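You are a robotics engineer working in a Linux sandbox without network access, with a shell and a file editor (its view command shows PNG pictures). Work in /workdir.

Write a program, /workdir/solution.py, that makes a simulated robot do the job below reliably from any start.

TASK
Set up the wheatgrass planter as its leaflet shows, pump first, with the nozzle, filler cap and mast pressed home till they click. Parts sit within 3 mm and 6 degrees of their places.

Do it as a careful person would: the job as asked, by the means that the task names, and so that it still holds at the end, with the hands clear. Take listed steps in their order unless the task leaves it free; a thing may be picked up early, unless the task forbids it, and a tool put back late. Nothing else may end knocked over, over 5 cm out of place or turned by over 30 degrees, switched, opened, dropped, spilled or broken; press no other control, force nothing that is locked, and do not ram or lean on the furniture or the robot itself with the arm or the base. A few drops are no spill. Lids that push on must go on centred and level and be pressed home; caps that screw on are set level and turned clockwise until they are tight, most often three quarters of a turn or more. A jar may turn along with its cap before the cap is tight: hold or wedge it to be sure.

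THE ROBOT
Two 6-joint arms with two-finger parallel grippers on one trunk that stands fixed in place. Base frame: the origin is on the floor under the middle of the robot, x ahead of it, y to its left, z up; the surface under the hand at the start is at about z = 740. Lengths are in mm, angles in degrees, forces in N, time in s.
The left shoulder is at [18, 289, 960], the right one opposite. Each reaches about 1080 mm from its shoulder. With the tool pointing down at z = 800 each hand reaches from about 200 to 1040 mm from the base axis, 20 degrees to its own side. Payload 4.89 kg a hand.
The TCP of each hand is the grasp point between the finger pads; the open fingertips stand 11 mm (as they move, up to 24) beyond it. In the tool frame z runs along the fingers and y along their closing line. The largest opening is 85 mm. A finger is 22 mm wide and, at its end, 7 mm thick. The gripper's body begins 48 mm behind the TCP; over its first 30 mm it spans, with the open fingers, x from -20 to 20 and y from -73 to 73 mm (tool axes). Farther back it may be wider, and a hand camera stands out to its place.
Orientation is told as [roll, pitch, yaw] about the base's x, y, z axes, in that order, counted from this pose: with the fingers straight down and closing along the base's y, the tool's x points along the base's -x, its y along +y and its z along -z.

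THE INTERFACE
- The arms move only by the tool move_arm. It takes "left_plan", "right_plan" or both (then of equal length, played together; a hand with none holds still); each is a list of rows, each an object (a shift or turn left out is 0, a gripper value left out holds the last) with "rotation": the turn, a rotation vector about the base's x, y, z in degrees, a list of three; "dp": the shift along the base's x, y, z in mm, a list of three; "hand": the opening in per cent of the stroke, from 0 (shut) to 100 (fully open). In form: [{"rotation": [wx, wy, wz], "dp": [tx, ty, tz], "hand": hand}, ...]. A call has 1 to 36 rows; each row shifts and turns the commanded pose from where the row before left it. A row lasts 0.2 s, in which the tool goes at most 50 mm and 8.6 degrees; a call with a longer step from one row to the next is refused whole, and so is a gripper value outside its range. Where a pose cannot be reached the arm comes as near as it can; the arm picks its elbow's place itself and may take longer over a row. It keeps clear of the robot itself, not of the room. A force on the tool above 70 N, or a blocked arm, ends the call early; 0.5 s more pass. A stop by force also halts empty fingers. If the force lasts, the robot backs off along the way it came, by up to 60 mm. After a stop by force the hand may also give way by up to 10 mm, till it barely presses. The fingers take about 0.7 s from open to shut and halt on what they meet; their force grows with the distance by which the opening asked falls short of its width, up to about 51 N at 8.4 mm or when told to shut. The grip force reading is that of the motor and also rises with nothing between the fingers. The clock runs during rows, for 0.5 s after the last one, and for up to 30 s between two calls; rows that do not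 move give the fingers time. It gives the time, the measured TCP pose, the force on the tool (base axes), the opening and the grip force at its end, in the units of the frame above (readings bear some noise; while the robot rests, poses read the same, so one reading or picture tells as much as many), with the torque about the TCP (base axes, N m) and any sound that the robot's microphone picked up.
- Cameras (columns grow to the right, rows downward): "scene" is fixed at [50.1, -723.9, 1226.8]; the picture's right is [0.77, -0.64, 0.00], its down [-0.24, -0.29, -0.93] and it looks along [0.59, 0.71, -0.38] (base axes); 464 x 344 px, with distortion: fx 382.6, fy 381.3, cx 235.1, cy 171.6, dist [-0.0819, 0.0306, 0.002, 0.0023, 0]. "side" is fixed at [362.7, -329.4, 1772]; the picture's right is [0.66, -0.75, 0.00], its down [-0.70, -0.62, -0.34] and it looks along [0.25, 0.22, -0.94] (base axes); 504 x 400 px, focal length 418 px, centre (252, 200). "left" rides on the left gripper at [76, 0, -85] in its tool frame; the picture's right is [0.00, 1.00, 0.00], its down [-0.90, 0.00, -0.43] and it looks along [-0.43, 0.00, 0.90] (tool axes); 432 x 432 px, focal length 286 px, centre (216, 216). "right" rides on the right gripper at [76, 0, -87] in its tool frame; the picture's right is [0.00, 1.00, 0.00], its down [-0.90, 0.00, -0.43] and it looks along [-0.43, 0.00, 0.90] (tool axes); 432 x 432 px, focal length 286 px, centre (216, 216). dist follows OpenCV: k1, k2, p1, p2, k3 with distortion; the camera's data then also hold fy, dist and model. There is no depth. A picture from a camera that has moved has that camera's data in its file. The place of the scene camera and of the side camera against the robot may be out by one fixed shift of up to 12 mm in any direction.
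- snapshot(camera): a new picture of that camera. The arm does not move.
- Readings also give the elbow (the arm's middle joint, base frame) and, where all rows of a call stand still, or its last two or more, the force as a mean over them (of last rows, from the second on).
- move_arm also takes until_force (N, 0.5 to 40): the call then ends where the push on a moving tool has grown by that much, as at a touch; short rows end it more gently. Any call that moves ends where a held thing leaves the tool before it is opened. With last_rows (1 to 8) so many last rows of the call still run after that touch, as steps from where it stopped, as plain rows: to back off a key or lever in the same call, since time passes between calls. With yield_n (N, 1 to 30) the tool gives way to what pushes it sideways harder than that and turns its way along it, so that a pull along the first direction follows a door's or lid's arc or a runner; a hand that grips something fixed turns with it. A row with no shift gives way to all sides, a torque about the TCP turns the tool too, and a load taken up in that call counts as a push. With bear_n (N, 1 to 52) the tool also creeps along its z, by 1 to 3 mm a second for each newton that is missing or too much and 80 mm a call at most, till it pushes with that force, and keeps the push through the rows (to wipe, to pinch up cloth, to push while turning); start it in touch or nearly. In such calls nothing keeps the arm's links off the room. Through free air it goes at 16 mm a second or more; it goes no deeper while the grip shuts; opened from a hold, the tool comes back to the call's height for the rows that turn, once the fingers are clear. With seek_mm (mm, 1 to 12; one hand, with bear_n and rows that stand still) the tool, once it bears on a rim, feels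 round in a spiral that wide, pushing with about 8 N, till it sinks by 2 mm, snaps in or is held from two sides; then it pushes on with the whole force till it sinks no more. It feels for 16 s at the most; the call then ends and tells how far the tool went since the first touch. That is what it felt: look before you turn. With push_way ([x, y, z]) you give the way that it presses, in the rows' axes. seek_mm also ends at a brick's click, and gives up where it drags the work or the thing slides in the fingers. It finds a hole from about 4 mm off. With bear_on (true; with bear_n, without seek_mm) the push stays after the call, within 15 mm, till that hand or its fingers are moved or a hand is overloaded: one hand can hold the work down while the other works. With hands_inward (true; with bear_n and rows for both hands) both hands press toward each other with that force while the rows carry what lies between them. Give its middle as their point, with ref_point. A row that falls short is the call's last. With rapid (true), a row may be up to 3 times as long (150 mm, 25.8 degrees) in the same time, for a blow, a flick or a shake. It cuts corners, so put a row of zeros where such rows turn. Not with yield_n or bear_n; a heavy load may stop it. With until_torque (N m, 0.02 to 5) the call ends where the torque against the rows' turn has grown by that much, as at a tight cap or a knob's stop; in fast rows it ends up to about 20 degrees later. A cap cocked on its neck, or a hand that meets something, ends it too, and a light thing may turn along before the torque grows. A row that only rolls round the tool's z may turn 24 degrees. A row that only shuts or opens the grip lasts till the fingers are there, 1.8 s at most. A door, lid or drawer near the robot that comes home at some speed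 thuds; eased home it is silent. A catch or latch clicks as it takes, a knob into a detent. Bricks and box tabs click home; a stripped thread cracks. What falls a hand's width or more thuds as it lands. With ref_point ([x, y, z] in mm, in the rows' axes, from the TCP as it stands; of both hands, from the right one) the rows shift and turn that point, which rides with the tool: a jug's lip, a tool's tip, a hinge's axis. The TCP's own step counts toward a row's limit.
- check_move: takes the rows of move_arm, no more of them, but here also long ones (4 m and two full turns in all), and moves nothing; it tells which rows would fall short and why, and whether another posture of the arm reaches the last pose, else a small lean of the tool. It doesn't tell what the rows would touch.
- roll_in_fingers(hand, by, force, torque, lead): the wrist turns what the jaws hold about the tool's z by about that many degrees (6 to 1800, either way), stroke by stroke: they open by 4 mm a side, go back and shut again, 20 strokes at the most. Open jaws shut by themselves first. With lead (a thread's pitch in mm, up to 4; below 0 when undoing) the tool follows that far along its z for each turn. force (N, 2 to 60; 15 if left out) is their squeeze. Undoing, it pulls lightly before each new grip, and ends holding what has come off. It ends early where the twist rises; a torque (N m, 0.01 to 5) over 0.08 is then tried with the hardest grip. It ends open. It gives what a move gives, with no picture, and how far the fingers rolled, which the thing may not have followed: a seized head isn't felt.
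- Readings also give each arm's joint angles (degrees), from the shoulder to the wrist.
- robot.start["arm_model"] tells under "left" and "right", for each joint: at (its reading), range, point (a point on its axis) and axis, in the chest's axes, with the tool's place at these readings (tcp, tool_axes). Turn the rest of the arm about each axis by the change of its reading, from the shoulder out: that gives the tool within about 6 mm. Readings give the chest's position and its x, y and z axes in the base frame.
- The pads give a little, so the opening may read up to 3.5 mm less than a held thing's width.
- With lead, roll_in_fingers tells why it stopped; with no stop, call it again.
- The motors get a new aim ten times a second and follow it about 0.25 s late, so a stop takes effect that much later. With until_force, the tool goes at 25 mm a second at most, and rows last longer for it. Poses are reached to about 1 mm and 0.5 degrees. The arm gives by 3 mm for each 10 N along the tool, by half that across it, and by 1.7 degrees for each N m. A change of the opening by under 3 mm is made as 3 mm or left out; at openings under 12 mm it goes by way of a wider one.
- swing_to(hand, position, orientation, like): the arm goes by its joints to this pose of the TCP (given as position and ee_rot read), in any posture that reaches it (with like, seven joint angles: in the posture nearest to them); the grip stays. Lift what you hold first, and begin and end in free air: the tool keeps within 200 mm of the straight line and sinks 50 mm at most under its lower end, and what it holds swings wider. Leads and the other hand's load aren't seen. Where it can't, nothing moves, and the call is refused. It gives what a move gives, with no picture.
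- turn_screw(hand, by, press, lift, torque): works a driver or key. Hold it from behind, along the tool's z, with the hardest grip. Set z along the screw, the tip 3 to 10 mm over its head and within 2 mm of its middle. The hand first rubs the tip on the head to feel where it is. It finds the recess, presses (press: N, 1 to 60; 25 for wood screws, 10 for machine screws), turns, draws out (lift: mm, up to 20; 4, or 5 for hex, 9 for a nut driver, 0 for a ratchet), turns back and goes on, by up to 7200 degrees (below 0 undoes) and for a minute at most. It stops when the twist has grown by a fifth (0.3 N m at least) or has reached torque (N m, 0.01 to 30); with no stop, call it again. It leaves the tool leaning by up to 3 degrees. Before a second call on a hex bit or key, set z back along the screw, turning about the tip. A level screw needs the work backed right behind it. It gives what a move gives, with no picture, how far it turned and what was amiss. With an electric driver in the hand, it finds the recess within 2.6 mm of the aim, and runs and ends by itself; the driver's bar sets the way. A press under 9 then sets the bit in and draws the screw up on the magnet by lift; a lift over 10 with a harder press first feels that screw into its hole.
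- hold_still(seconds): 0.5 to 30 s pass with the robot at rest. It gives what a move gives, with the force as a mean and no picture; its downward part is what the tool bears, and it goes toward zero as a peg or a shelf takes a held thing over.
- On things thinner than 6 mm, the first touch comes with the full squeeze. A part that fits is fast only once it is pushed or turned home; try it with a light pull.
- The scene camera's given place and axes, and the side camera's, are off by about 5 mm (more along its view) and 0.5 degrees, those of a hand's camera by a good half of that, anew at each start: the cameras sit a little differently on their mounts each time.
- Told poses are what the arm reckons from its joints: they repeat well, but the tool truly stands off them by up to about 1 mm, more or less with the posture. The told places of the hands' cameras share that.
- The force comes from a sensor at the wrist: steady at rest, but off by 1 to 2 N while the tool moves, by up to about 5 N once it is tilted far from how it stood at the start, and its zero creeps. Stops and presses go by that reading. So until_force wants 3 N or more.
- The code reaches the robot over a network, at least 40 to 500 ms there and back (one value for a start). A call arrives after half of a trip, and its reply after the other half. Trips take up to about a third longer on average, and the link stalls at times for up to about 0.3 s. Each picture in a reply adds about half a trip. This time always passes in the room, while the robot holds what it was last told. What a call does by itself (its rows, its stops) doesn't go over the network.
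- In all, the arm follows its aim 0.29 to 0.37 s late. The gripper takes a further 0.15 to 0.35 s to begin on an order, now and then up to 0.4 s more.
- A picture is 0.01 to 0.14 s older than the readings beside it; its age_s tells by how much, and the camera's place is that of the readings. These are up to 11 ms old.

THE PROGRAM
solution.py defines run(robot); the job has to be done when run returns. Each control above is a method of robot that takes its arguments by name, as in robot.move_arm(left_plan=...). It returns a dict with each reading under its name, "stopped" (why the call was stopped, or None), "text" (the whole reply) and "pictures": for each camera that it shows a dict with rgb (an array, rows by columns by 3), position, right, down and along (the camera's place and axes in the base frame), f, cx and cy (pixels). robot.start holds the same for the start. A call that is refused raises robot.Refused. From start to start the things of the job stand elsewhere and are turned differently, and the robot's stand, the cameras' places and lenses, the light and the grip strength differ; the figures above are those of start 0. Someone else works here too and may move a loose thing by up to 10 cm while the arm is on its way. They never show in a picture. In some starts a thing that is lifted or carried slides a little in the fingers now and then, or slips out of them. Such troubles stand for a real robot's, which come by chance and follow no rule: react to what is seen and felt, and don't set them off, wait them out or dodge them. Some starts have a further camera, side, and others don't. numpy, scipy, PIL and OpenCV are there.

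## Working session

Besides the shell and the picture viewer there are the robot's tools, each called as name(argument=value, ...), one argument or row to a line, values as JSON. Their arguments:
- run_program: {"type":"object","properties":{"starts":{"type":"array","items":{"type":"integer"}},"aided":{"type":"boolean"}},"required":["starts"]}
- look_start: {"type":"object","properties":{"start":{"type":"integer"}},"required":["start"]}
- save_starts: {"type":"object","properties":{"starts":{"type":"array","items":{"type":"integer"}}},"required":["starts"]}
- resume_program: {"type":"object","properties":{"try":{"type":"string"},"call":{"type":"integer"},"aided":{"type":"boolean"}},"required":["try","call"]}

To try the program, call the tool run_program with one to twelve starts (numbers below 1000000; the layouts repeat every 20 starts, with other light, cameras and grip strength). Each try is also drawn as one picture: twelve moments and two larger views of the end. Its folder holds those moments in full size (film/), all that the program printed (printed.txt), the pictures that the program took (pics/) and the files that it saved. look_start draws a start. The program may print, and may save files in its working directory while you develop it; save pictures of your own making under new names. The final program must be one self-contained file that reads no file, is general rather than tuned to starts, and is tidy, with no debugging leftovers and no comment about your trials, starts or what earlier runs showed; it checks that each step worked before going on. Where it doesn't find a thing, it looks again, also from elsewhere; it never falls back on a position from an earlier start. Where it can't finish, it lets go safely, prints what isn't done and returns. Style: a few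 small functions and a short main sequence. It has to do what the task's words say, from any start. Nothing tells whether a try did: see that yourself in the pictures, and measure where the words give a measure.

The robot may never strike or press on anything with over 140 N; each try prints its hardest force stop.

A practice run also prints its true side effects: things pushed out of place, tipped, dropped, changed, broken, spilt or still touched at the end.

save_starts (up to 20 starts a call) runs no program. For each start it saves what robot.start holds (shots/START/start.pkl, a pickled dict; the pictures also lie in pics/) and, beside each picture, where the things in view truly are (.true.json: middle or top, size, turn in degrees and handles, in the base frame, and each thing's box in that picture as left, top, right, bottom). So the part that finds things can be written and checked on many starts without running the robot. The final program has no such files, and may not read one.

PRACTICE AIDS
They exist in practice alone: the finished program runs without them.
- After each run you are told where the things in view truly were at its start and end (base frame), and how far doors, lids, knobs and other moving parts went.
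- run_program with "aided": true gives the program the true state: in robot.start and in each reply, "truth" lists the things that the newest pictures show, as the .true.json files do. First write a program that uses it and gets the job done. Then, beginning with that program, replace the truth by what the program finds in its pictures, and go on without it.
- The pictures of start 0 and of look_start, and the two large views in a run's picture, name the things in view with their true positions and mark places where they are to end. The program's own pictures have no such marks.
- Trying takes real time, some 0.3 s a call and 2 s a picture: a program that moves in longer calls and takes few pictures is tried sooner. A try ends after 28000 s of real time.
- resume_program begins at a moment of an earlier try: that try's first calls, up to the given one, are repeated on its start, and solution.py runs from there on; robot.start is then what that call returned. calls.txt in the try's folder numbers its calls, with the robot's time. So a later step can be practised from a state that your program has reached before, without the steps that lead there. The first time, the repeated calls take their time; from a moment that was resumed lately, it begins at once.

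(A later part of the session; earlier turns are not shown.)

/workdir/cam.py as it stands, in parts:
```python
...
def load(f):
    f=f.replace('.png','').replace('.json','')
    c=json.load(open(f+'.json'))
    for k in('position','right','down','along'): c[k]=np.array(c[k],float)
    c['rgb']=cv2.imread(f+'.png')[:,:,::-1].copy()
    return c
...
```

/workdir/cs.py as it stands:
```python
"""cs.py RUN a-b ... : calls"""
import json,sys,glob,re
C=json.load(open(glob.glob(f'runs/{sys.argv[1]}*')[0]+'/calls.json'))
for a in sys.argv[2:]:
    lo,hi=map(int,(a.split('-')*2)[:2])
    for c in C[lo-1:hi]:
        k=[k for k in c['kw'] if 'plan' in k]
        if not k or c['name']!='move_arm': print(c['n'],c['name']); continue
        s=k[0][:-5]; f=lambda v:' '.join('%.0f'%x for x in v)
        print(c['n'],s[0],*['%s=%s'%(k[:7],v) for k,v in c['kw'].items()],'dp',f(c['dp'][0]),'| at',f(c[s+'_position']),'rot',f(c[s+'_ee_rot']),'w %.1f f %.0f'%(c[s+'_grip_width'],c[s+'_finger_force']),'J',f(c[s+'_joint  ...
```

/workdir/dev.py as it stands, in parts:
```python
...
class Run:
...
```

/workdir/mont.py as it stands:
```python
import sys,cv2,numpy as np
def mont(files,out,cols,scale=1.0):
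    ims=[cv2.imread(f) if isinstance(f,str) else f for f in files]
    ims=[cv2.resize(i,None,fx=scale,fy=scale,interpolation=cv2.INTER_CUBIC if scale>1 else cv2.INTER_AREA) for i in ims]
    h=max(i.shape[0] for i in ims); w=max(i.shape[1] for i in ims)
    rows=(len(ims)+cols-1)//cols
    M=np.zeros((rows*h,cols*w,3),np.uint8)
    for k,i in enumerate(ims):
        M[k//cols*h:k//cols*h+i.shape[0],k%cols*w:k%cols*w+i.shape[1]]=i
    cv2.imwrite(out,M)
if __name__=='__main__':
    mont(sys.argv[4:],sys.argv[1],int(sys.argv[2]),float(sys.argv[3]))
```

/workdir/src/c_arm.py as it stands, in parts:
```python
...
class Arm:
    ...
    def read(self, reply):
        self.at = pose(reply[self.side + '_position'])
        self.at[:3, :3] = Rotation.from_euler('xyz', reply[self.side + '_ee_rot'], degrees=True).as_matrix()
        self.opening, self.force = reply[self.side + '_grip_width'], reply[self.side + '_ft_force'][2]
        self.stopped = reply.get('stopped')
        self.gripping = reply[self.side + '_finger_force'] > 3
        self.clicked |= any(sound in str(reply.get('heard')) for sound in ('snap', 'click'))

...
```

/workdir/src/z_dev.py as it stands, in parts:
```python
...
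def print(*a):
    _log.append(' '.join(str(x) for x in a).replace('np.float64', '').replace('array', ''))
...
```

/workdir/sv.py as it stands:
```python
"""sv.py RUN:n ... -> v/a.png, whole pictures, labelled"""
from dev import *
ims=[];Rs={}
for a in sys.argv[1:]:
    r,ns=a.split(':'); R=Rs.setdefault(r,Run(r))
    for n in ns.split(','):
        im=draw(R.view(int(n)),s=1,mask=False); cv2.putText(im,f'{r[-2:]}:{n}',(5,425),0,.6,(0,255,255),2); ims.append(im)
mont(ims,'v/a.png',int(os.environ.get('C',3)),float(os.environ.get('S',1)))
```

```bash
cd /workdir; export OMP_NUM_THREADS=1 OPENBLAS_NUM_THREADS=1; ls runs | grep 031; ls runs/031_start38 runs/031_start24 2>&1 | head; W=2400 P='FAILED|SETBACK' python3 fl.py 031_start37 031_start39 031_start21 031_start23
```

```text
031_start20
031_start21
031_start22
031_start23
031_start24
031_start37
031_start38
031_start39
runs/031_start24:
pics
printed.txt
solution.py

runs/031_start38:
calls.json
log.txt
pics
printed.txt
== 031_start37 mast (69, 0, 36) plan .00 lean 0|cl@631 .79 [-1.1 -1.2] 0|dropped at [71. 218. 864]|seated .84 [.4 .3]|seated .86 [-.9 .8]|seated .80 [-1.2 -.2]|seated .79 [-.2 .3]|seated .99 [2.3 -.2]|seated .94 [1.6 .2]|spot@644 .61 [699 44 747], 90 (.53 [659 101 740], 0 (.58 [658 104 748], 0 (.36 [680 114 748], 0 (.45 [619 -81 822], 90|##|plan 3.21 lean 40|cl@648 .8 [-26.4 131.4] 90|grip failed [.9 .2 3.3]|spot@654 .83 [673 174 747], 90 (.69 [700 43 747], 90 (.36 [679 243 748], 0 (.55 [635 197 822], 90|plan 3.19 lean 40|blocked [687. 10. 801]|spot@662 .73 [673 174 747], 90 (.7 [700 43 747], 90 (.27 [676 246 748], 0 (.52 [632 -88 822], 90|plan 3.20 lean 40|blocked [688. 10. 800]|spot@670 .62 [673 175 747], 90 (.68 [700 43 747], 90 (.24 [676 247 748], 0 (.3 [635 198 822], 90|plan 3.22 lean 40|cl@674 .82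 [-27.4 132.8] 90|grip failed [1.8 .2 27.3]|spot@681 .64 [673 175 747], 90 (.67 [700 43 747], 90 (.33 [679 247 748], 0 (.27 [638 95 748], 0 (.36 [635 187 822], 90|plan 3.22 lean 45|blocked [677. 149. 802]|spot@689 .66 [673 175 747], 90 (.5 [636 55 810], 0|plan 3.24 lean 45|blocked [695. 7. 802]|spot@697 .55 [673 175 747], 90 (.61 [700 43 747], 90 (.3 [679 247 748], 0 (.51 [632 -88 822], 90|plan 3.23 lean 45|blocked [679. 149. 802]|spot@705 .55 [673 175 747], 90 (-.05 [641 139 748], 0 (.18 [641 197 817], 90|spot@713 .44 [673 175 747], 90 (.39 [701 44 747], 90 (.33 [652 122 748], 0 (.3 [702 235 748], 0 (.27 [644 -18 748], 0 (.47 [559 185 810], 0|spot@735 .46 [672 175 747], 90 (.55 [629 -423 740], 0 (.34 [700 44 747], 90 (.54 [750 395 748], 0 (.54 [627 -421 748], 0 (.49 [568 -383 748], 0 (.42  ..... 520 -360 748], 0 (.34 [718 272 748], 0 (.31 [591 -325 748], 0 (.14 [629 193 822], 90|plan 3.05 lean 0|cl@759 .38 [4.6 -.9] 0|spot@763 .49 [813 135 740], 0 (.46 [813 156 740], 0 (.24 [690 128 747], 90 (.49 [812 139 748], 0 (.29 [772 298 748], 0 (.28 [829 107 748], 0|spot@771 .45 [673 175 747], 90 (.4 [701 44 747], 90 (.32 [702 235 748], 0 (.31 [651 124 748], 0 (.17 [647 -16 748], 0 (.14 [628 195 822], 90|spot@793 .46 [672 175 747], 90 (.56 [629 -423 740], 0 (.54 [835 -25 752], 90 (.55 [626 -418 748], 0 (.52 [750 394 748], 0 (.47 [568 -389 748], 0 (.11 [642 203 817], 90|spot@814 .49 [672 175 747], 90 (.59 [879 268 740], 0 (.44 [699 43 747], 90 (.35 [520 -360 748], 0 (.33 [713 256 748], 0 (.31 [552 -330 748], 0 (.14 [629 194 822], 90|SETBACK the mast could not be taken|result drops 12 failed|
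== 031_start39 nozzle (-24, 0, 33) plan .05 lean 0|cl@93 .97 [-1. 1] 0|dropped at [751. -187. 898]|spot@102 .85 [799 -171 762], 180|##|plan 1.99 lean 0|cl@105 .77 [-.3 -.3] 180|aside 1.63 [87. -282. 762] 180 0|spot@116 1.1 [869 -282 762], 180|##|plan 1.42 lean 35|cl@120 .92 [-.2 . ] 180|grip failed [1.4 -1.2 42.2]|spot@126 1.1 [868 -282 762], 180|plan 1.71 lean 35|cl@130 .93 [-.4 -.2] 180|grip failed [6.9 -.9 5.4]|spot@136 1.1 [868 -282 762], 180|plan 1.74 lean 0|cl@139 .95 [-.6 -.2] 180|aside 1.56 [87. -282. 762] 180 0|spot@150 1.1 [870 -281 762], 180|##|plan 1.44 lean 35|cl@154 .92 [-.7 . ] 180|grip failed [8.2 -2.4 47.5]|spot@160 1.1 [869 -281 762], 180|plan 1.74 lean 35|cl@164 .94 [-.8 -.9] 180|grip failed [6.5 -5.2 42. ]|spot@170 1.1 [870 -281 762], 180|plan 1.74 lean 0|cl@173 .95 [-.5 -.2] 180|aside 1.62 [87. -282. 762] 180 0|spot@184 1.1 [870 -285 762], 180|##|plan 1.37 lean 35|cl@188 .92 [-.4 -. ] 180|grip failed [11.5 -.1 43.4]|spot@194 1.1 [870 -285 762], 180|plan 1.69 lean 35|cl@198 .94 [-.4 -.2] 180|grip failed [6.7 -1.6 51.6]|spot@204 1.1 [870 -285 762], 180|plan 1.74 lean 0|cl@207 .95 [-.6 -.3] 180|aside 1.63 [87. -282. 762] 180 0|spot@218 1.1 [868 -281 762], 180|##|plan 1.43 lean 35|cl@222 .91 [-.2 -.1] 180|grip failed [9.5 -.1 41.2]|spot@228 1.1 [867 -281 762], 180|plan 1.74 lean 35|cl@232 .94 [-.5 -.3] 180|grip failed [6.5 -.1 49.1]|spot@238 1.1 [867 -281 762], 180|plan 1.74 lean 0|cl@241 .95 [-.6 -.3] 180|aside 1.68 [87. -282. 762] 180 0|spot@252 1.1 [867 -284 762], 180|##|plan 1.38 lean 35|cl@256 .93 [-.4 -. ] 180|grip failed [1.7 -. 41.9]|spot@262 1.1 [867 -284 762], 180|plan 1.74 lean 0|cl@265 .95 [-.5 -.2] 180|aside 1.74 [36. -222. 762] 180 0|spot@277 1.1 [361 -223 762], 180|##|FAILED too many attempts
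== 031_start39 pot (14, 32, 40) plan 1.22 lean 35|cl@384 .93 [-.2 -.1] 180|aside .98 [341. -20. 762] 90 55|spot@399 .44 [360 -146 752], 72 (.29 [351 -126 783], 180 (.27 [328 -123 752], 72|spot@407 .48 [453 -103 752], 72 (.33 [441 -68 783], 180 (.37 [643 26 822], 72|spot@429 .68 [362 -145 752], 72 (.41 [617 -362 783], 180 (.4 [750 501 752], 72 (.43 [638 51 853], 180|##|plan .59 lean 17|cl@433 .69 [. -.1] 72|grip failed [.9 .8 4.9]|spot@440 .76 [416 -96 752], 72 (.4 [328 -125 752], 72 (.36 [457 -108 752], 72 (.28 [577 -61 822], 72|spot@440 .81 [361 -146 752], 72 (.35 [428 -106 752], 72 (.31 [349 -126 783], 180|plan .67 lean 22|cl@443 .84 [.7 . ] 72|grip failed [.2 .5 3.4]|spot@450 .78 [362 -145 752], 72 (.42 [330 -119 752], 72 (.31 [428 -106 752], 72|plan .65 lean 30|cl@453 .79 [-.5 .2] 72|aside .82 [362. -191. 748] 42 0|spot@464 1.0 [362 -182 752], 72 (.43 [427 -107 752], 72 (.39 [337 -151 752], 72|##|plan .67 lean 17|cl@467 .81 [-.1 -.1] 72|aside .12 [36. -253. 740] 0 55|spot@479 .36 [377 -438 752], 72 (.3 [361 -416 752], 72 (.23 [381 -413 740], 0|spot@487 .45 [462 -75 752], 72 (.37 [418 -77 752], 72 (.27 [446 -110 752], 72 (.35 [639 26 822], 72|spot@509 .5 [405 -436 752], 72 (.49 [365 -430 752], 72 (.43 [389 -422 783], 180 (.44 [618 58 822], 72|spot@530 .44 [617 -435 752], 72 (.42 [565 -358 752], 72 (.41 [710 -393 783], 180 (.4 [621 47 822], 72|##|plan 1.11 lean 0|cl@532 .46 [-42.7 6. ] 72|aside 1.76 [375. -317. 752] 72 0|dropped at [376. -317. 752]|spot@545 .46 [390 -291 752], 72 (.43 [411 -293 783], 180 (.41 [412 -267 752], 72|spot@553 .41 [462 -78 752], 72 (.32 [452 -108 752], 72 (.28 .....  [621 56 822], 72|spot@729 .39 [462 -69 752], 72 (.26 [445 -110 752], 72 (.4 [568 154 810], 0|spot@751 .31 [392 -285 752], 72 (.3 [422 -316 752], 72 (.23 [412 -296 783], 180 (.36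 [638 51 853], 180|spot@772 .38 [389 -282 752], 72 (.31 [421 -268 752], 72 (.31 [411 -295 783], 180 (.31 [620 48 822], 72|SETBACK the pot is not to be seen|##|plan 1.36 lean 27|cl@777 .77 [.1 .7] 72|aside .14 [42. -13. 740] 0 45|spot@789 .83 [424 -127 749], 86 (.57 [375 -121 749], 86 (.17 [404 -103 740], 0 (.0 [559 -22 819], 86|spot@789 1.11 [422 -12 740], 0 (.6 [440 -26 752], 72 (.59 [422 10 752], 72 (.41 [570 -40 822], 72|##|plan .00 lean 0|cl@792 .94 [-.4 -. ] 0|dropped at [456. 6. 871]|spot@805 .9 [406 84 783], 180 (.57 [415 107 752], 72 (.54 [394 105 752], 72 (.33 [587 141 853], 180|##|FAILED too many attempts
== 031_start39 pod (14, 96, 43) plan .92 lean 31|cl@991 .91 [.8 -. ] 86|aside .34 [39. -284. 740] 0 55|spot@1004 .94 [390 -284 740], 0 (.37 [428 -293 749], 86|##|plan .00 lean 0|cl@1007 .8 [-.4 -.1] 0|dropped at [408. -243. 866]|spot@1016 .67 [396 -265 749], 86 (.59 [399 -295 740], 0 (.27 [422 -129 749], 86|##|plan .67 lean 31|cl@1019 .37 [1.4 -9.1] 0|spot@1023 .57 [394 -265 749], 86 (.49 [399 -295 740], 0 (.07 [426 -301 749], 86|spot@1031 .28 [573 -57 810], 0|spot@1053 .52 [540 -437 749], 86 (.32 [549 -457 740], 0 (.36 [392 -267 749], 86 (.26 [643 43 810], 0|spot@1074 .72 [395 -265 749], 86 (.55 [413 -312 749], 86 (.35 [392 -305 749], 86 (.16 [643 43 810], 0|plan .74 lean 31|cl@1077 .39 [3.2 .1] 86|spot@1081 .25 [396 -264 749], 86 (.4 [399 -295 740], 0 (.29 [422 -129 749], 86|spot@1089 .28 [574 -57 810], 0|spot@1111 .34 [543 -446 740], 0 (.22 [395 -265 749], 86 (.06 [418 -308 749], 86 (.26 [643 43 810], 0|spot@1132 .49 [396 -265 749], 86 (.3 [402 -313 749], 86 (.43 [440 -302 749], 86 (.15 [643 52 810], 0|plan .70 lean 36|cl@1135 .44 [2.6 -27.5] 0|spot@1139 .34 [395 -264 749], 86 (.24 [398 -295 740], 0 (-.06 [428 -298 749], 86|spot@1147 .25 [574 -56 810], 0|spot@1169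 .2 [395 -266 749], 86 (.12 [399 -296 740], 0 (.25 [309 417 740], 0 (.27 [643 43 810], 0|spot@1190 .47 [394 -266 749], 86 (.25 [402 -313 749], 86 (.09 [437 -285 749], 86 (.15 [591 141 810], 0|plan .86 lean 41|cl@1193 .36 [4.1 -26.3] 0|spot@1197 .06 [396 -264 749], 86 (.18 [398 -295 740], 0 (-.13 [438 -283 749], 86|spot@1205 .31 [574 -56 810], 0|spot@1228 .08 [394 -264 749], 86 (.29 [530 -433 740], 0 (.27 [422 -129 749], 86 (.28 [642 44 810], 0|spot@1249 .38 [396 -265 749], 86 (.15 [402 -313 749], 86 (.37 [438 -314 749], 86 (.18 [643 43 810], 0|SETBACK the pod is not to be seen|result drops 8 failed nozzle:277 pot:805|
== 031_start21 mast (69, 0, 36) plan .01 lean 0|cl@719 .73 [-.9 -1. ] 0|dropped at [706. 218. 863]|seated .91 [-.6 .3]|seated .83 [-.5 . ]|seated .85 [.7 .1]|seated .88 [.2 -.5]|seated .99 [2.1 -1.5]|seated .97 [1.9 -.6]|spot@732 .39 [689 77 740], 0 (.53 [686 210 822], 90|spot@740 .8 [696 158 752], 90 (.45 [702 119 748], 0 (.32 [719 238 748], 0 (.31 [715 88 748], 0 (.39 [690 190 822], 90|##|plan 3.16 lean 35|blocked [716. 55. 829]|spot@748 .72 [697 159 752], 90 (.38 [680 243 748], 0 (.44 [687 196 822], 90|plan 3.16 lean 35|cl@752 .87 [-.2 -.7] 90|grip failed [.1 1.1 4.3]|spot@758 .74 [697 159 752], 90 (.65 [721 30 752], 90 (.4 [680 239 748], 0 (.44 [672 157 822], 90|plan 3.17 lean 35|blocked [716. 53. 835]|spot@766 .67 [697 159 752], 90 (.37 [680 243 748], 0 (.38 [673 156 822], 90|plan 3.17 lean 35|cl@770 .76 [8.4 -124.9] 90|plan 3.19 lean 35|blocked [685. 137. 835]|spot@779 .7 [697 159 752], 90 (.73 [722 27 752], 90 (.49 [675 20 822], 90|plan 3.19 lean 35|cl@783 .88 [-26. 131.4] 90|plan 3.17 lean 35|blocked [71. 85. 810]|spot@792 .57 [697 159 752], 90 (.41 [680 243 740], 0 (.44 [679 242 748], 0 (.21 [672 171 822], 90|spot@800 .54 [696 158 752], 90 (.62 [721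 30 752], 90 (.48 [714 104 748], 0 (.29 [709 3 748], 0 (.32 [718 235 748], 0 (.35 [677 19 822], 90|plan 3.19 lean 35|blocked [702. 134. 809]|spot@808 .54 [697 159 752], 90 (.51 [722 27 752], 90 (.36 [708 41 822], 90|spot@816 .48 [697 158 752], 90 (.46 [722 30 752], 90 (.5 [710 96 748], 0 (.32 [567 197 748], 0 (.29 [718 235 748], 0 (.25 [676 32 822], 90|spot@838 .71 [807 401 752], 90 (.71 [770 401 752], 90 (.66 [975 401 752], 90 (.54 [570 -392 748], 0 (.53 [575 -369 748], 0 (.43 [657 -388 748], 0 (.43 [675 -89 822], 90|SETBACK the mast could not be taken|result drops 11 failed|
== 031_start23 mast (69, 0, 36) plan .02 lean 0|cl@817 .73 [-1.6 -.8] 0|dropped at [699. 28. 863]|seated .11 [-1.3 1.1]|seated .00 [-.8 -.6]|spot@834 .16 [714 44 740], 0 (.15 [745 80 740], 0 (.39 [695 99 810], 0|spot@842 .19 [749 181 761], 90 (.18 [736 116 740], 0 (.17 [744 291 740], 0 (.39 [688 99 810], 0|spot@864 .37 [792 -482 761], 90 (.35 [262 -462 761], 90 (.34 [261 -390 761], 90 (.38 [695 99 810], 0|spot@885 .37 [583 -329 740], 0 (.37 [563 -365 761], 90 (.26 [695 99 810], 0|SETBACK the dome is not to be seen
== 031_start23 dome (14, -96, 73) spot@894 .23 [749 181 761], 90 (.2 [733 104 740], 0 (.17 [728 181 761], 90 (.36 [688 99 810], 0|spot@916 .38 [262 -434 761], 90 (.36 [261 -268 761], 90 (.35 [789 -489 761], 90 (.37 [694 99 810], 0|spot@938 .39 [563 -363 761], 90 (.36 [595 -351 761], 90 (.26 [695 99 810], 0|SETBACK the dome is not to be seen|##|spot@947 .19 [731 87 740], 0 (.16 [735 107 740], 0 (.29 [670 220 810], 0|spot@969 .41 [262 -446 761], 90 (.38 [262 -405 761], 90 (.36 [262 -481 761], 90 (.35 [695 99 810], 0|spot@991 .34 [590 -376 761], 90 (.29 [605 -326 761], 90 (.27 [695 99 810], 0|FAILED the dome is not to be seen
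```

```bash
cd /workdir && export OMP_NUM_THREADS=1 OPENBLAS_NUM_THREADS=1; cat runs/031_start24/printed.txt | head; ls runs/031_start24/pics | wc -l; cat runs/031_start38/printed.txt | head -5;  W=1800 P='FAILED|SETBACK' python3 fl.py 031_start38; python3 sv.py 031_start37:644,648 031_start21:740,752 031_start39:120,479,532,1016,1019
```

```text
920
  spot mast [((0.61), ([674., 343., 747.]), 90), ((0.6), ([ 646., -427.,  740.]), 0), ((0.58), ([714., 347., 747.]), 90), ((0.55), ([ 647., -428.,  748.]), 0), ((0.55), ([ 629., -413.,  748.]), 0), ((0.53), ([ 591., -403.,  748.]), 0), ((0.37), ([643., 141., 817.]), 90)]
result drops 13 failed | calls 940 real 7879 s
```

View /workdir/v/a.png

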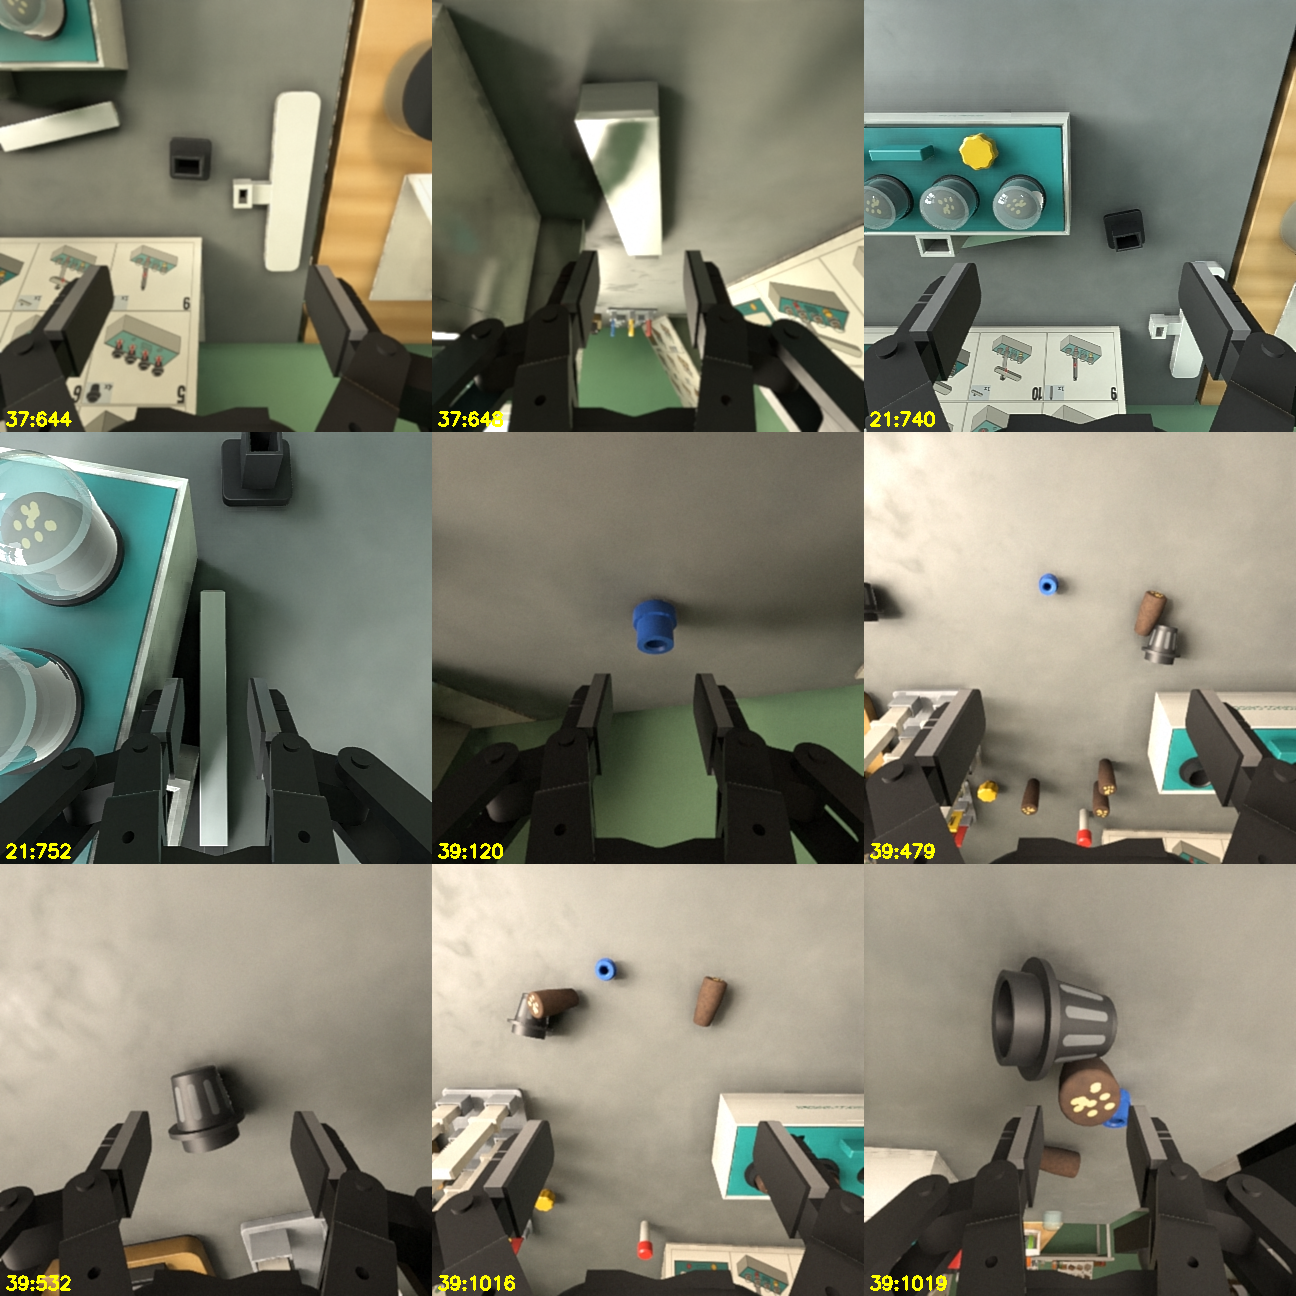

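```bash
cd /workdir && export OMP_NUM_THREADS=1 OPENBLAS_NUM_THREADS=1; python3 - <<'E'
import glob,json,re,os
for d in sorted(glob.glob('runs/0*')):
    if not os.path.exists(d+'/log.txt'): continue
    L=open(d+'/log.txt').read()
    if 'TESTDROP' in L or '(test' in L:
        # natural ones in drop tests
        pass
    log=L.split('\n'); name=None; out=[]; n=0
    for i,l in enumerate(log):
        m=re.match(r'([a-z]+) \(',l)
        if m: name=m[1]; n+=1
        if 'left the tool' in l and not any('TESTDROP' in x for x in log[i:i+3]) and '(test' not in L:
            at=[x for x in log[i:i+3] if 'dropped' in x]
            out.append(name+(re.sub(r'[ .]+',' ',at[0][12:]) if at else ''))
    print(os.path.basename(d),n,out) if out or d[5:8] in('021','022','029') else 0
E
```

```text
012_start27 14 ['pot [ 728 -194 922 ]']
012_start29 19 ['hood [776 313 884 ]']
012_start33 5 ['pot [ 661 -114 913 ]']
017_start27 19 ['pot [421 19 869 ]', 'pot [426 -26 785 ]']
018_start32 1 ['pump [360 220 809 ]']
021_start51 5 []
021_start55 19 ['hood [360 283 765 ]']
021_start56 19 []
021_start57 19 ['pump [ 703 -175 826 ]']
021_start58 19 []
021_start59 19 []
022_start40 19 []
022_start41 15 ['dome [612 238 898 ]']
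022_start42 19 []
022_start43 19 []
022_start71 19 []
022_start77 18 ['pot [ 573 -136 872 ]', 'mast [721 246 877 ]']
023_start41 1 ['dome [456 80 911 ]']
028_start21 41 ['pot [ 393 -264 862 ]', 'pot [ 537 -249 858 ]']
028_start27 45 ['pot [757 -43 802 ]', 'pod [390 -81 764 ]']
029_start44 22 ['pot [ 508 -146 872 ]']
029_start45 36 ['pot [ 820 -165 872 ]', 'pot [ 573 -103 867 ]']
029_start46 20 []
029_start47 19 []
029_start48 19 []
029_start49 19 []
030_start28 44 ['pump [ 479 -212 848 ]', 'pot', 'pot [707 -59 773 ]', 'pot [701 -80 882 ]', 'pot [735 115 880 ]']
030_start29 42 ['pot [ 522 -177 857 ]', 'pot [ 440 -163 826 ]', 'cap [ 384 -100 776 ]']
030_start32 51 ['pot [487 138 872 ]', 'pod [549 -39 867 ]', 'dome [412 -32 796 ]', 'dome [420 -20 767 ]']
030_start33 51 ['pot [486 83 833 ]', 'dome [390 191 764 ]']
031_start21 47 ['pot [525 22 761 ]', 'cap [679 -63 895 ]']
031_start23 54 ['pot [ 361 -259 871 ]', 'pot', 'pod [420 -19 844 ]', 'dome [441 174 790 ]']
031_start38 49 ['pod [ 814 -324 839 ]']
```

```bash
cd /workdir && export OMP_NUM_THREADS=1 OPENBLAS_NUM_THREADS=1; W=1300 P='^(mast|hood|deck|cap|float).*dropped' python3 fl.py 031_start20 031_start22 031_start38 | sed 's/seated [^|]*|/s|/g'; W=900 P='^(hood|deck|cap|float).*dropped' python3 fl.py 031_start37 031_start21 031_start23| sed 's/seated [^|]*|/s|/g'
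```

```text
== 031_start20 float (-32, -64, 32) plan .00 lean 0|cl@590 1.0 [-1.2 2.2] 0|dropped at [668. -256. 865]|spot@599 .8 [667 -171 748], 85 (.27 [661 -225 740], 0 (.25 [646 -176 748], 85|##|plan .65 lean 30|cl@602 .82 [.2 .1] 85|aside .23 [51. -27. 740] 0 55|spot@614 1.15 [511 -271 740], 0 (.2 [481 -247 748], 85 (.16 [556 -299 748], 85|##|plan .00 lean 0|cl@617 1.0 [-.3 .1] 0|h1.00|hole .77 [2.3 1.3]|tip .83 [.1 . ]|t37.8|p37.8|h.93|t37.7|p37.7|h.98|t-.1|seated 1.00 [.9 .9]
== 031_start20 cap (-32, 64, 62) plan .29 lean 0|cl@642 .75 [.6 1.8] 0|dropped at [738. -229. 895]|spot@651 .93 [811 -234 740], 0 (.26 [628 -93 810], 0|##|plan .00 lean 0|cl@653 .81 [-.2 .6] 0|h.68|hole .81 [2.2 1.1]|t5.|push False [1.3 -1.2 1.9]|top press False [2.1 1.1 7.8]|top press False [.4 1.8 8.2]|spot@681 .77 [600 66 833], 180|##|plan 1.79 lean 35|cl@686 .71 [-.2 . ] 180|spot@690 .64 [609 64 823], 90|plan 1.42 lean 0|cl@692 .73 [-.6 -. ] 90|aside .79 [435. 63. 753] 90 2|spot@703 .95 [437 65 753], 90 (.48 [415 59 749], 64|##|plan .62 lean 35|cl@706 .77 [.2 -.5] 90|aside .13 [42. 62. 740] 0 55|spot@718 1.1 [420 61 740], 0|##|plan .00 lean 0|cl@720 .92 [-.3 -.1] 0|h.42|planter .48 [1.7 -2.8] .2|hole .84 [.6 -1.9]|t6.5|[734 heard snap]|push True [-.1 .9 -3.6]|seated .91 [.9 -1.3]
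== 031_start20 hood (69, 0, 170) plan .05 lean 0|cl@758 .85 [1.5 -.8] 0|dropped at [777. 216. 955]|spot@767 .79 [790 197 740], 0 (.43 [768 192 740], 0 (.39 [818 204 740], 0|##|plan .18 lean 0|cl@770 .76 [-.8 -.6] 0|h.41|t-.3|top press False [-.7 -.5 -.1]|s|result drops 13 failed|
== 031_start22 deck (0, 0, 62) plan .01 lean 0|cl@73 .93 [-.3 -.1] 0|dropped at [76. -17. 896]|spot@82 .99 [767 -15 740], 0|##|plan .49 lean 8|cl@84 .97 [-.1 -.1] 0|h.74|t6.1|p-.2|seated .80 [-.1 -1.1]
== 031_start22 float (-32, -64, 32) plan .01 lean 0|cl@506 1.0 [-.8 . ] 0|dropped at [573. -264. 865]|spot@515 .75 [570 -292 748], 85 (.4 [562 -382 748], 85 (.3 [557 -334 740], 0|##|plan 1.17 lean 0|cl@517 .68 [-.1 .3] 85|aside .76 [55. -248. 752] 90 5|spot@528 .98 [549 -246 748], 85 (.36 [471 -291 748], 85 (.33 [508 -271 740], 0|##|plan .62 lean 30|cl@531 .83 [.3 . ] 85|aside .10 [51. -271. 740] 0 55|spot@543 1.15 [509 -271 740], 0 (.17 [478 -251 748], 85 (.16 [554 -302 748], 85|##|plan .00 lean 0|cl@546 1.0 [-.3 -.1] 0|h.99|hole .77 [2.8 -.9]|tip .75 [1. -.4]|t-1.|seated 1.00 [1.5 -.7]
== 031_start22 mast (69, 0, 36) plan .01 lean 0|cl@577 .8 [-1.8 -.3] 0|dropped at [755. 134. 863]|s|s|s|s|s|s|spot@590 .75 [778 106 747], 90 (.58 [853 218 747], 90 (.26 [693 48 749], 0 (.5 [681 -135 822], 90|##|plan 2.98 lean 35|cl@594 .74 [.2 -.2] 90|grip failed [-.5 -.3 25.7]|spot@600 .81 [778 106 747], 90 (.68 [853 219 747], 90 (.55 [671 -140 822], 90|plan 2.92 lean 35|cl@604 .79 [-.7 1. ] 90|grip failed [-.2 .1 26.1]|spot@611 .8 [778 106 747], 90 (.35 [695 -29 740], 0 (.44 [694 -34 749], 0 (.27 [698 29 749], 0 (.54 [682 -141 822], 90|plan 3.61 lean 30|cl@615 .83 [-.2 .2] 90|grip failed [1. .7 18.7]|spot@622 .78 [778 107 747], 90 (.41 [692 -40 740], 0 (.29 [692 -38 749], 0 (.5 [670 -138 822], 90|plan 3.76 lean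 10|cl@625 .78 [.9 .6] 90|grip failed [-1.3 - ..... 07 747], 90 (.46 [690 -55 740], 0 (.27 [691 -38 749], 0 (.48 [668 -137 822], 90|plan 3.88 lean 15|cl@644 .83 [-.7 -1. ] 90|aside .72 [272. 12. 747] 90 15|spot@657 .94 [272 119 747], 90 (.52 [417 119 747], 90 (.36 [260 141 752], 90 (.24 [320 149 749], 0 (.21 [320 105 749], 0 (.21 [296 160 749], 0|##|plan .19 lean 55|cl@661 .83 [-.3 -.3] 90|h.00|planter .37 [.3 .1] -.1|t2.7|[674 heard snap]|push True [-.6 .3 .4]|seated .88 [-1.7 .2]
== 031_start38 deck (0, 0, 62) plan .01 lean 0|cl@236 .95 [-.7 -.2] 0|dropped at [741. -19. 896]|spot@245 .96 [728 -22 740], 0|##|plan .05 lean 0|cl@247 .95 [-.1 .2] 0|h.86|t-.1|seated .83 [-.1 -.5]
== 031_start38 float (-32, -64, 32) plan .01 lean 0|cl@768 1.0 [-.7 .7] 0|dropped at [625. -18. 865]|s|s|s|s|spot@781 .87 [630 -200 748], 85 (.38 [584 -205 740], 0 (.35 [586 -150 748], 85|##|plan 1.61 lean 0|cl@784 .84 [-.2 -. ] 85|aside .80 [614. -184. 748] 85 0|spot@795 .99 [613 -182 748], 85 (.39 [577 -216 740], 0 (.35 [548 -245 748], 85|##|plan .63 lean 30|cl@798 .84 [.2 -.4] 85|aside .14 [57. -27. 740] 0 56|spot@810 1.15 [569 -269 740], 0 (.18 [607 -231 748], 85 (.15 [604 -308 748], 85|##|plan .00 lean 0|cl@813 1.0 [-.3 -. ] 0|h.93|hole .77 [2.5 -.3]|tip .79 [.4 -.2]|t37.|p-.2|seated .97 [1.4 -1. ]
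== 031_start38 cap (-32, 64, 62) plan .13 lean 0|cl@828 .91 [-.6 -. ] 0|dropped at [481. -318. 895]|spot@837 .94 [451 -278 763], 180|##|plan 1.23 lean 35|cl@840 .91 [. .5] 180|aside .87 [393. -315. 755] 90 55|spot@853 .9 [393 -317 754], 90 (.6 [399 -336 749], 64 (.26 [548 -420 740], 0|##|plan .71 lean 50|cl@856 .69 [-1.4 .8] 90|spot@860 .8 [393 -317 754], 90 (.4 [384 -339 749], 64 (.25 [549 -421 740], 0|plan .72 lean 50|cl@864 .77 [-. .2] 90|aside .02 [39. -36. 740] 0 40|spot@876 1.07 [391 -361 740], 0|##|plan .00 lean 0|cl@879 .91 [-.5 .4] 0|h.55|hole .74 [2.6 -.3]|t6.4|[887 heard snap]|push True [-1.3 . -2.4]|seated .72 [1. -1.7]
== 031_start38 mast (69, 0, 36) plan .03 lean 0|cl@897 .75 [-1.8 -.6] 0|dropped at [599. 18. 864]|s|s|s|s|s|s|spot@910 .56 [580 338 752], 90 (.34 [631 181 752], 90 (.33 [603 338 752], 90 (.24 [571 220 748], 0 (.16 [586 181 748], 0 (.32 [573 281 822], 90|spot@918 .3 [565 185 748], 0 (.25 [634 227 748], 0 (.32 [639 141 822], 90|spot@940 .61 [674 343 747], 90 (.6 [646 -427 740], 0 (.58 [714 347 747], 90 (.55 [647 -428 748], 0 (.55 [629 -413 748], 0 (.53 [591 -403 748], 0 (.37 [643 141 817], 90|result drops 13 failed|
== 031_start37 deck (0, 0, 62) plan .03 lean 0|cl@119 .89 [.7 -.6] 0|dropped at [72. 64. 896]|spot@128 .94 [714 68 740], 0 (.54 [725 195 740], 0 (.49 [719 132 740], 0|##|plan .65 lean 8|cl@131 .95 [-.1 -.1] 0|h.72|t1.4|seated .71 [-.3 -.6]
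== 031_start21 deck (0, 0, 62) plan .01 lean 0|cl@163 .9 [.2 -.4] 0|dropped at [736. 47. 896]|spot@172 .94 [778 41 740], 0 (.06 [611 44 744], 0|##|plan .06 lean 0|cl@174 .94 [-.2 -. ] 0|h.74|t5.3|p-.|seated .76 [-.7 -1.3]
== 031_start21 float (-32, -64, 32) plan .01 lean 0|cl@593 .97 [-.5 1.4] 0|dropped at [584. -125. 865]|s|s|s|s|spot@606 .78 [598 -148 747], 85 (.36 [687 -154 747], 85 (.34 [626 -153 740], 0|##|plan 1.61 lean 0|cl@609 .77 [-. -1.5] 85|aside 1.12 [652. -149. 747] 85 0|spot@620 .98 [656 -153 747], 85 (.37 [620 -189 740], 0 (.19 [665 -205 747], 85|##|plan .64 lean 30|cl@623 .85 [.5 -.3] 85|aside .22 [51. -222. 740] 0 55|spot@635 1.15 [510 -222 740], 0 (.16 [557 -248 747], 85 (.14 [566 -226 747], 85|##|plan .00 lean 0|cl@638 .99 [-.2 -.1] 0|h.93|hole .70 [2.3 -.8]|tip .79 [.3 -. ]|t-.1|seated .99 [1.1 -1.5]
== 031_start21 cap (-32, 64, 62) plan .00 lean 0|cl@650 .81 [.1 .3] 0|[654 heard thud; stopped stopped in row 17 (right hand): the held thing left the tool; ]|dropped at [679. -63. 895]|s|s|s|s|s|spot@662 .94 [716 -135 740], 0 (.37 [686 49 810], 0|##|plan .03 lean 0|cl@665 .88 [1.7 -1.5] 180|plan 1.30 lean 35|cl@669 .85 [.2 -. ] 180|aside .97 [447. -147. 755] 90 55|spot@682 .89 [450 -149 753], 90 (.53 [448 -172 749], 64 (.0 [589 -23 810], 0|##|plan .67 lean 35|cl@685 .73 [-.3 .5] 90|aside .05 [45. -162. 740] 0 55|spot@698 .94 [450 -161 740], 0|##|plan .00 lean 0|cl@701 .8 [-.4 .1] 0|h.52|hole .65 [2.2 -.7]|t6.8|[709 heard snap]|push True [-.4 1.1 -2.7]|seated .77 [1.1 -.7]
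== 031_start23 float (-32, -64, 32) plan .61 lean 30|cl@740 .88 [.1 .2] 85|aside .09 [51. -17. 740] 0 55|spot@752 1.14 [511 -170 740], 0 (.22 [536 -118 748], 85 (.16 [553 -137 748], 85|##|plan .00 lean 0|cl@755 .97 [-.5 .1] 0|dropped at [578. -1. 865]|s|s|s|s|spot@768 .81 [450 -97 748], 85 (.42 [492 -74 740], 0 (.23 [528 -53 748], 85|##|plan .88 lean 30|cl@771 .85 [.2 -.5] 85|aside .13 [45. -11. 740] 0 55|spot@783 1.1 [450 -111 740], 0 (.22 [479 -60 748], 85 (.14 [501 -132 748], 85|##|plan .00 lean 0|cl@786 .97 [-.3 .1] 0|h.95|hole .91 [1.2 -.3]|tip .79 [.4 -. ]|t.1|seated 1.00 [.7 -1. ]
```

```bash
cd /workdir && export OMP_NUM_THREADS=1 OPENBLAS_NUM_THREADS=1; cat > dm.py <<'E'
"""dm.py RUN name: when the true places of parts change"""
import json,sys,glob,numpy as np
d=glob.glob(f'runs/{sys.argv[1]}*')[0]; C=json.load(open(d+'/calls.json')); lo=int(sys.argv[3]) if len(sys.argv)>3 else 0
last=[]
for c in C[lo:]:
    T=[t for t in c.get('truth') or [] if sys.argv[2] in t['name']]
    new=[np.round(t['middle']).astype(int).tolist() for t in T if not any(np.linalg.norm(np.subtract(t['middle'],p))<4 for p in last)]
    if new: print(c['n'],new); last+=new
E
python3 dm.py 031_start20 dome 480; python3 dm.py 031_start37 dome 600;  python3 dm.py 031_start23 dome 800
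```

```text
Traceback (most recent call last):
  File "/workdir/dm.py", line 7, in <module>
    new=[np.round(t['middle']).astype(int).tolist() for t in T if not any(np.linalg.norm(np.subtract(t['middle'],p))<4 for p in last)]
                  ~^^^^^^^^^^
KeyError: 'middle'
Traceback (most recent call last):
  File "/workdir/dm.py", line 7, in <module>
    new=[np.round(t['middle']).astype(int).tolist() for t in T if not any(np.linalg.norm(np.subtract(t['middle'],p))<4 for p in last)]
                  ~^^^^^^^^^^
KeyError: 'middle'
Traceback (most recent call last):
  File "/workdir/dm.py", line 7, in <module>
    new=[np.round(t['middle']).astype(int).tolist() for t in T if not any(np.linalg.norm(np.subtract(t['middle'],p))<4 for p in last)]
                  ~^^^^^^^^^^
KeyError: 'middle'
```

```bash
cd /workdir && export OMP_NUM_THREADS=1 OPENBLAS_NUM_THREADS=1; python3 - <<'E'
import json,glob
C=json.load(open('runs/031_start20/calls.json'))
print([c for c in C if c['name']=='snapshot'][60]['truth'][0])
E
```

```text
{'name': 'black water pump', 'centre': [602.0, 1.0, 764.0], 'size': [36.0, 26.0, 38.0], 'yaw': -90.0, 'tilt': 0, 'foot_top_z': [745.0, 783.0]}
```

```bash
cd /workdir && export OMP_NUM_THREADS=1 OPENBLAS_NUM_THREADS=1; sed -i "s/'middle'/'centre'/g" dm.py; python3 dm.py 031_start20 dome 480; echo; python3 dm.py 031_start37 dome 600; echo; python3 dm.py 031_start23 dome 800
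```

```text
481 [[559, -296, 757], [611, 273, 757], [462, 145, 757], [565, 199, 757]]
490 [[638, -95, 915]]
492 [[639, -94, 851]]
493 [[639, -94, 830]]
504 [[462, 143, 915]]
519 [[637, -32, 915]]
521 [[638, -33, 852]]
522 [[637, -32, 840]]
526 [[637, -32, 848]]
528 [[639, -32, 830]]
537 [[563, 199, 915]]
538 [[578, 205, 757]]
552 [[639, 33, 916]]
554 [[639, 32, 851]]
555 [[640, 32, 830]]
564 [[612, 272, 915]]
565 [[636, 262, 757]]
579 [[637, 98, 916]]
581 [[637, 97, 853]]
582 [[637, 97, 830]]
631 [[641, -75, 836]]

601 [[587, 19, 830], [589, -47, 830], [587, 82, 830], [588, 147, 830]]
649 [[568, 47, 834]]

801 [[638, 3, 830], [639, 131, 830], [638, 196, 830], [639, 67, 830]]
807 [[541, -93, 772]]
808 [[783, -219, 761]]
809 [[1070, -134, 757]]
```

```bash
cd /workdir && export OMP_NUM_THREADS=1 OPENBLAS_NUM_THREADS=1; python3 cs.py 031_start20 621-640 | cut -c1-200;  python3 cs.py 031_start23 796-812 | cut -c1-200; W=3000 P='^(cap)' python3 fl.py 031_start23; python3 sv.py 031_start20:622,640 031_start23:$(python3 -c "
from dev import *
print(','.join(str(n) for n in Run('031_start23').V if 796<n<815))")
```

```text
621 r right_p=20 dp 82 206 125 | at 592 -64 930 rot 0 0 0 w 22.8 f 44 J 22 24 0 92 116 90 22 | 
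622 snapshot
623 r right_p=4 dp 4 3 -45 | at 596 -61 884 rot 0 0 0 w 22.8 f 44 J 22 28 0 94 122 90 22 | 
624 r right_p=15 until_f=5 dp 0 0 -58 | at 596 -61 874 rot 0 0 0 w 22.8 f 44 J 22 29 0 95 124 90 22 | stopped in row 5 : the force on the tool changed by as much as was asked
625 r right_p=16 bear_n=9 push_wa=[0, 0, -1] dp 0 0 0 | at 597 -61 874 rot 0 0 0 w 22.8 f 44 J 22 29 0 95 123 90 22 | 
626 r right_p=1 dp 0 0 3 | at 596 -61 874 rot 0 -0 0 w 22.8 f 44 J 22 29 0 95 124 90 22 | 
627 snapshot
628 r right_p=1 dp 0 0 10 | at 596 -61 882 rot 0 0 0 w 22.8 f 44 J 22 28 0 94 122 90 22 | 
629 r right_p=2 dp 0 -0 0 | at 596 -61 883 rot 0 0 0 w 22.8 f 44 J 22 28 0 94 122 90 22 | 
630 r right_p=15 until_f=5 dp 0 0 -58 | at 596 -61 874 rot 0 0 0 w 22.8 f 44 J 22 29 0 95 124 90 22 | stopped in row 4 : the force on the tool changed by as much as was asked
631 r right_p=16 bear_n=9 push_wa=[0, 0, -1] dp 0 0 0 | at 597 -61 874 rot 0 -0 0 w 22.8 f 44 J 22 29 0 95 124 90 22 | 
632 r right_p=1 dp 0 0 3 | at 597 -61 874 rot 0 0 0 w 22.8 f 44 J 22 29 0 95 123 90 22 | 
633 snapshot
634 r right_p=1 dp 0 0 10 | at 597 -61 882 rot 0 0 0 w 22.8 f 44 J 22 28 0 94 122 90 22 | 
635 r right_p=2 dp -2 -1 0 | at 595 -62 882 rot -0 0 1 w 22.8 f 44 J 22 28 0 94 122 90 21 | 
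636 r right_p=15 until_f=5 dp 0 0 -58 | at 595 -62 836 rot -0 0 1 w 22.8 f 44 J 22 32 0 96 128 90 21 | stopped in row 14 : the force on the tool changed by as much as was asked
637 r right_p=1 dp 0 0 0 | at 595 -62 836 rot -0 0 1 w 31.5 f 0 J 22 32 0 96 128 90 21 | 
638 r right_p=4 dp 0 0 93 | at 595 -62 930 rot -0 0 1 w 31.5 f 0 J 22 25 0 91 116 90 21 | 
639 snapshot
640 r right_p=19 dp 216 -318 0 | at 811 -381 929 rot 0 -0 -90 w 44.4 f 0 J -7 39 0 69 108 90 83 | 
796 snapshot
797 r right_p=12 dp 213 -230 0 | at 806 -194 930 rot -0 0 -40 w 44.4 f 0 J 7 43 0 62 104 90 46 | 
798 r right_p=5 until_f=8 dp 0 0 -131 | at 807 -195 799 rot -0 0 -40 w 44.4 f 0 J 7 50 0 69 119 90 46 | 
799 snapshot
800 r right_p=1 dp -0 -1 0 | at 806 -195 799 rot -0 0 -40 w 44.4 f 0 J 7 50 0 69 119 90 46 | 
801 r right_p=7 until_f=5 dp 0 0 -24 | at 806 -196 775 rot -0 0 -40 w 44.4 f 0 J 7 52 0 70 122 90 46 | 
802 r right_p=1 dp 0 0 0 | at 806 -196 775 rot -0 0 -40 w 29.3 f 42 J 7 52 0 70 122 90 46 | 
803 r right_p=30 dp -214 360 155 | at 592 164 930 rot -0 0 0 w 29.3 f 42 J 38 45 0 59 103 90 37 | 
804 snapshot
805 r right_p=5 dp 1 -0 -75 | at 594 163 855 rot -0 0 0 w 29.3 f 42 J 38 48 0 64 111 90 37 | 
806 r right_p=8 until_f=5 dp 0 0 -28 | at 594 164 843 rot -0 0 0 w 29.3 f 42 J 38 49 0 64 113 90 37 | stopped in row 6 : the force on the tool changed by as much as was asked
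807 r right_p=16 bear_n=35 push_wa=[0, 0, -1] dp 0 0 0 | at 594 164 837 rot -0 0 1 w 29.3 f 42 J 38 49 0 64 114 90 37 | 
808 r right_p=1 dp 0 0 11 | at 594 164 837 rot -0 0 1 w 29.3 f 42 J 38 49 0 65 114 90 37 | 
809 r right_p=1 dp 0 0 0 | at 594 164 837 rot -0 0 1 w 37.7 f 0 J 38 49 0 65 114 90 37 | 
810 r right_p=4 dp 0 0 93 | at 593 163 922 rot -0 0 1 w 37.7 f 0 J 38 45 0 60 104 90 37 | 
811 r right_p=1 until_f=8 dp 0 0 7 | at 594 164 930 rot -0 0 1 w 37.7 f 0 J 38 45 0 59 103 90 37 | 
812 snapshot
== 031_start23 cap (-32, 64, 62) plan .22 lean 0|cl@799 .76 [-.3 -1.3] 0|h.76|hole 1.00 [.8 .5]|t6.4|[807 heard snap]|push True [-.4 . .2]|seated .82 [.9 -.4]Traceback (most recent call last):
  File "/workdir/sv.py", line 7, in <module>
    im=draw(R.view(int(n)),s=1,mask=False); cv2.putText(im,f'{r[-2:]}:{n}',(5,425),0,.6,(0,255,255),2); ims.append(im)
            ~~~~~~^^^^^^^^
  File "/workdir/dev.py", line 35, in view
    m=s.V[n]; c=pic([f for f in sorted(glob.glob(s.d+'/pics/*.png'),key=lambda f:int(os.path.basename(f).split('_')[0])) if '/000_' not in f][list(s.V).index(n)]); v=View(c,m['hand'],m['opening'],s.p['mounts'][m['side']]); v.rgb=c['rgb']; v.parts=pickle.loads(m['room']); v.truth=s.calls[n-1].get('truth'); v.n=n; return v
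      ~~~^^^
KeyError: 640
```

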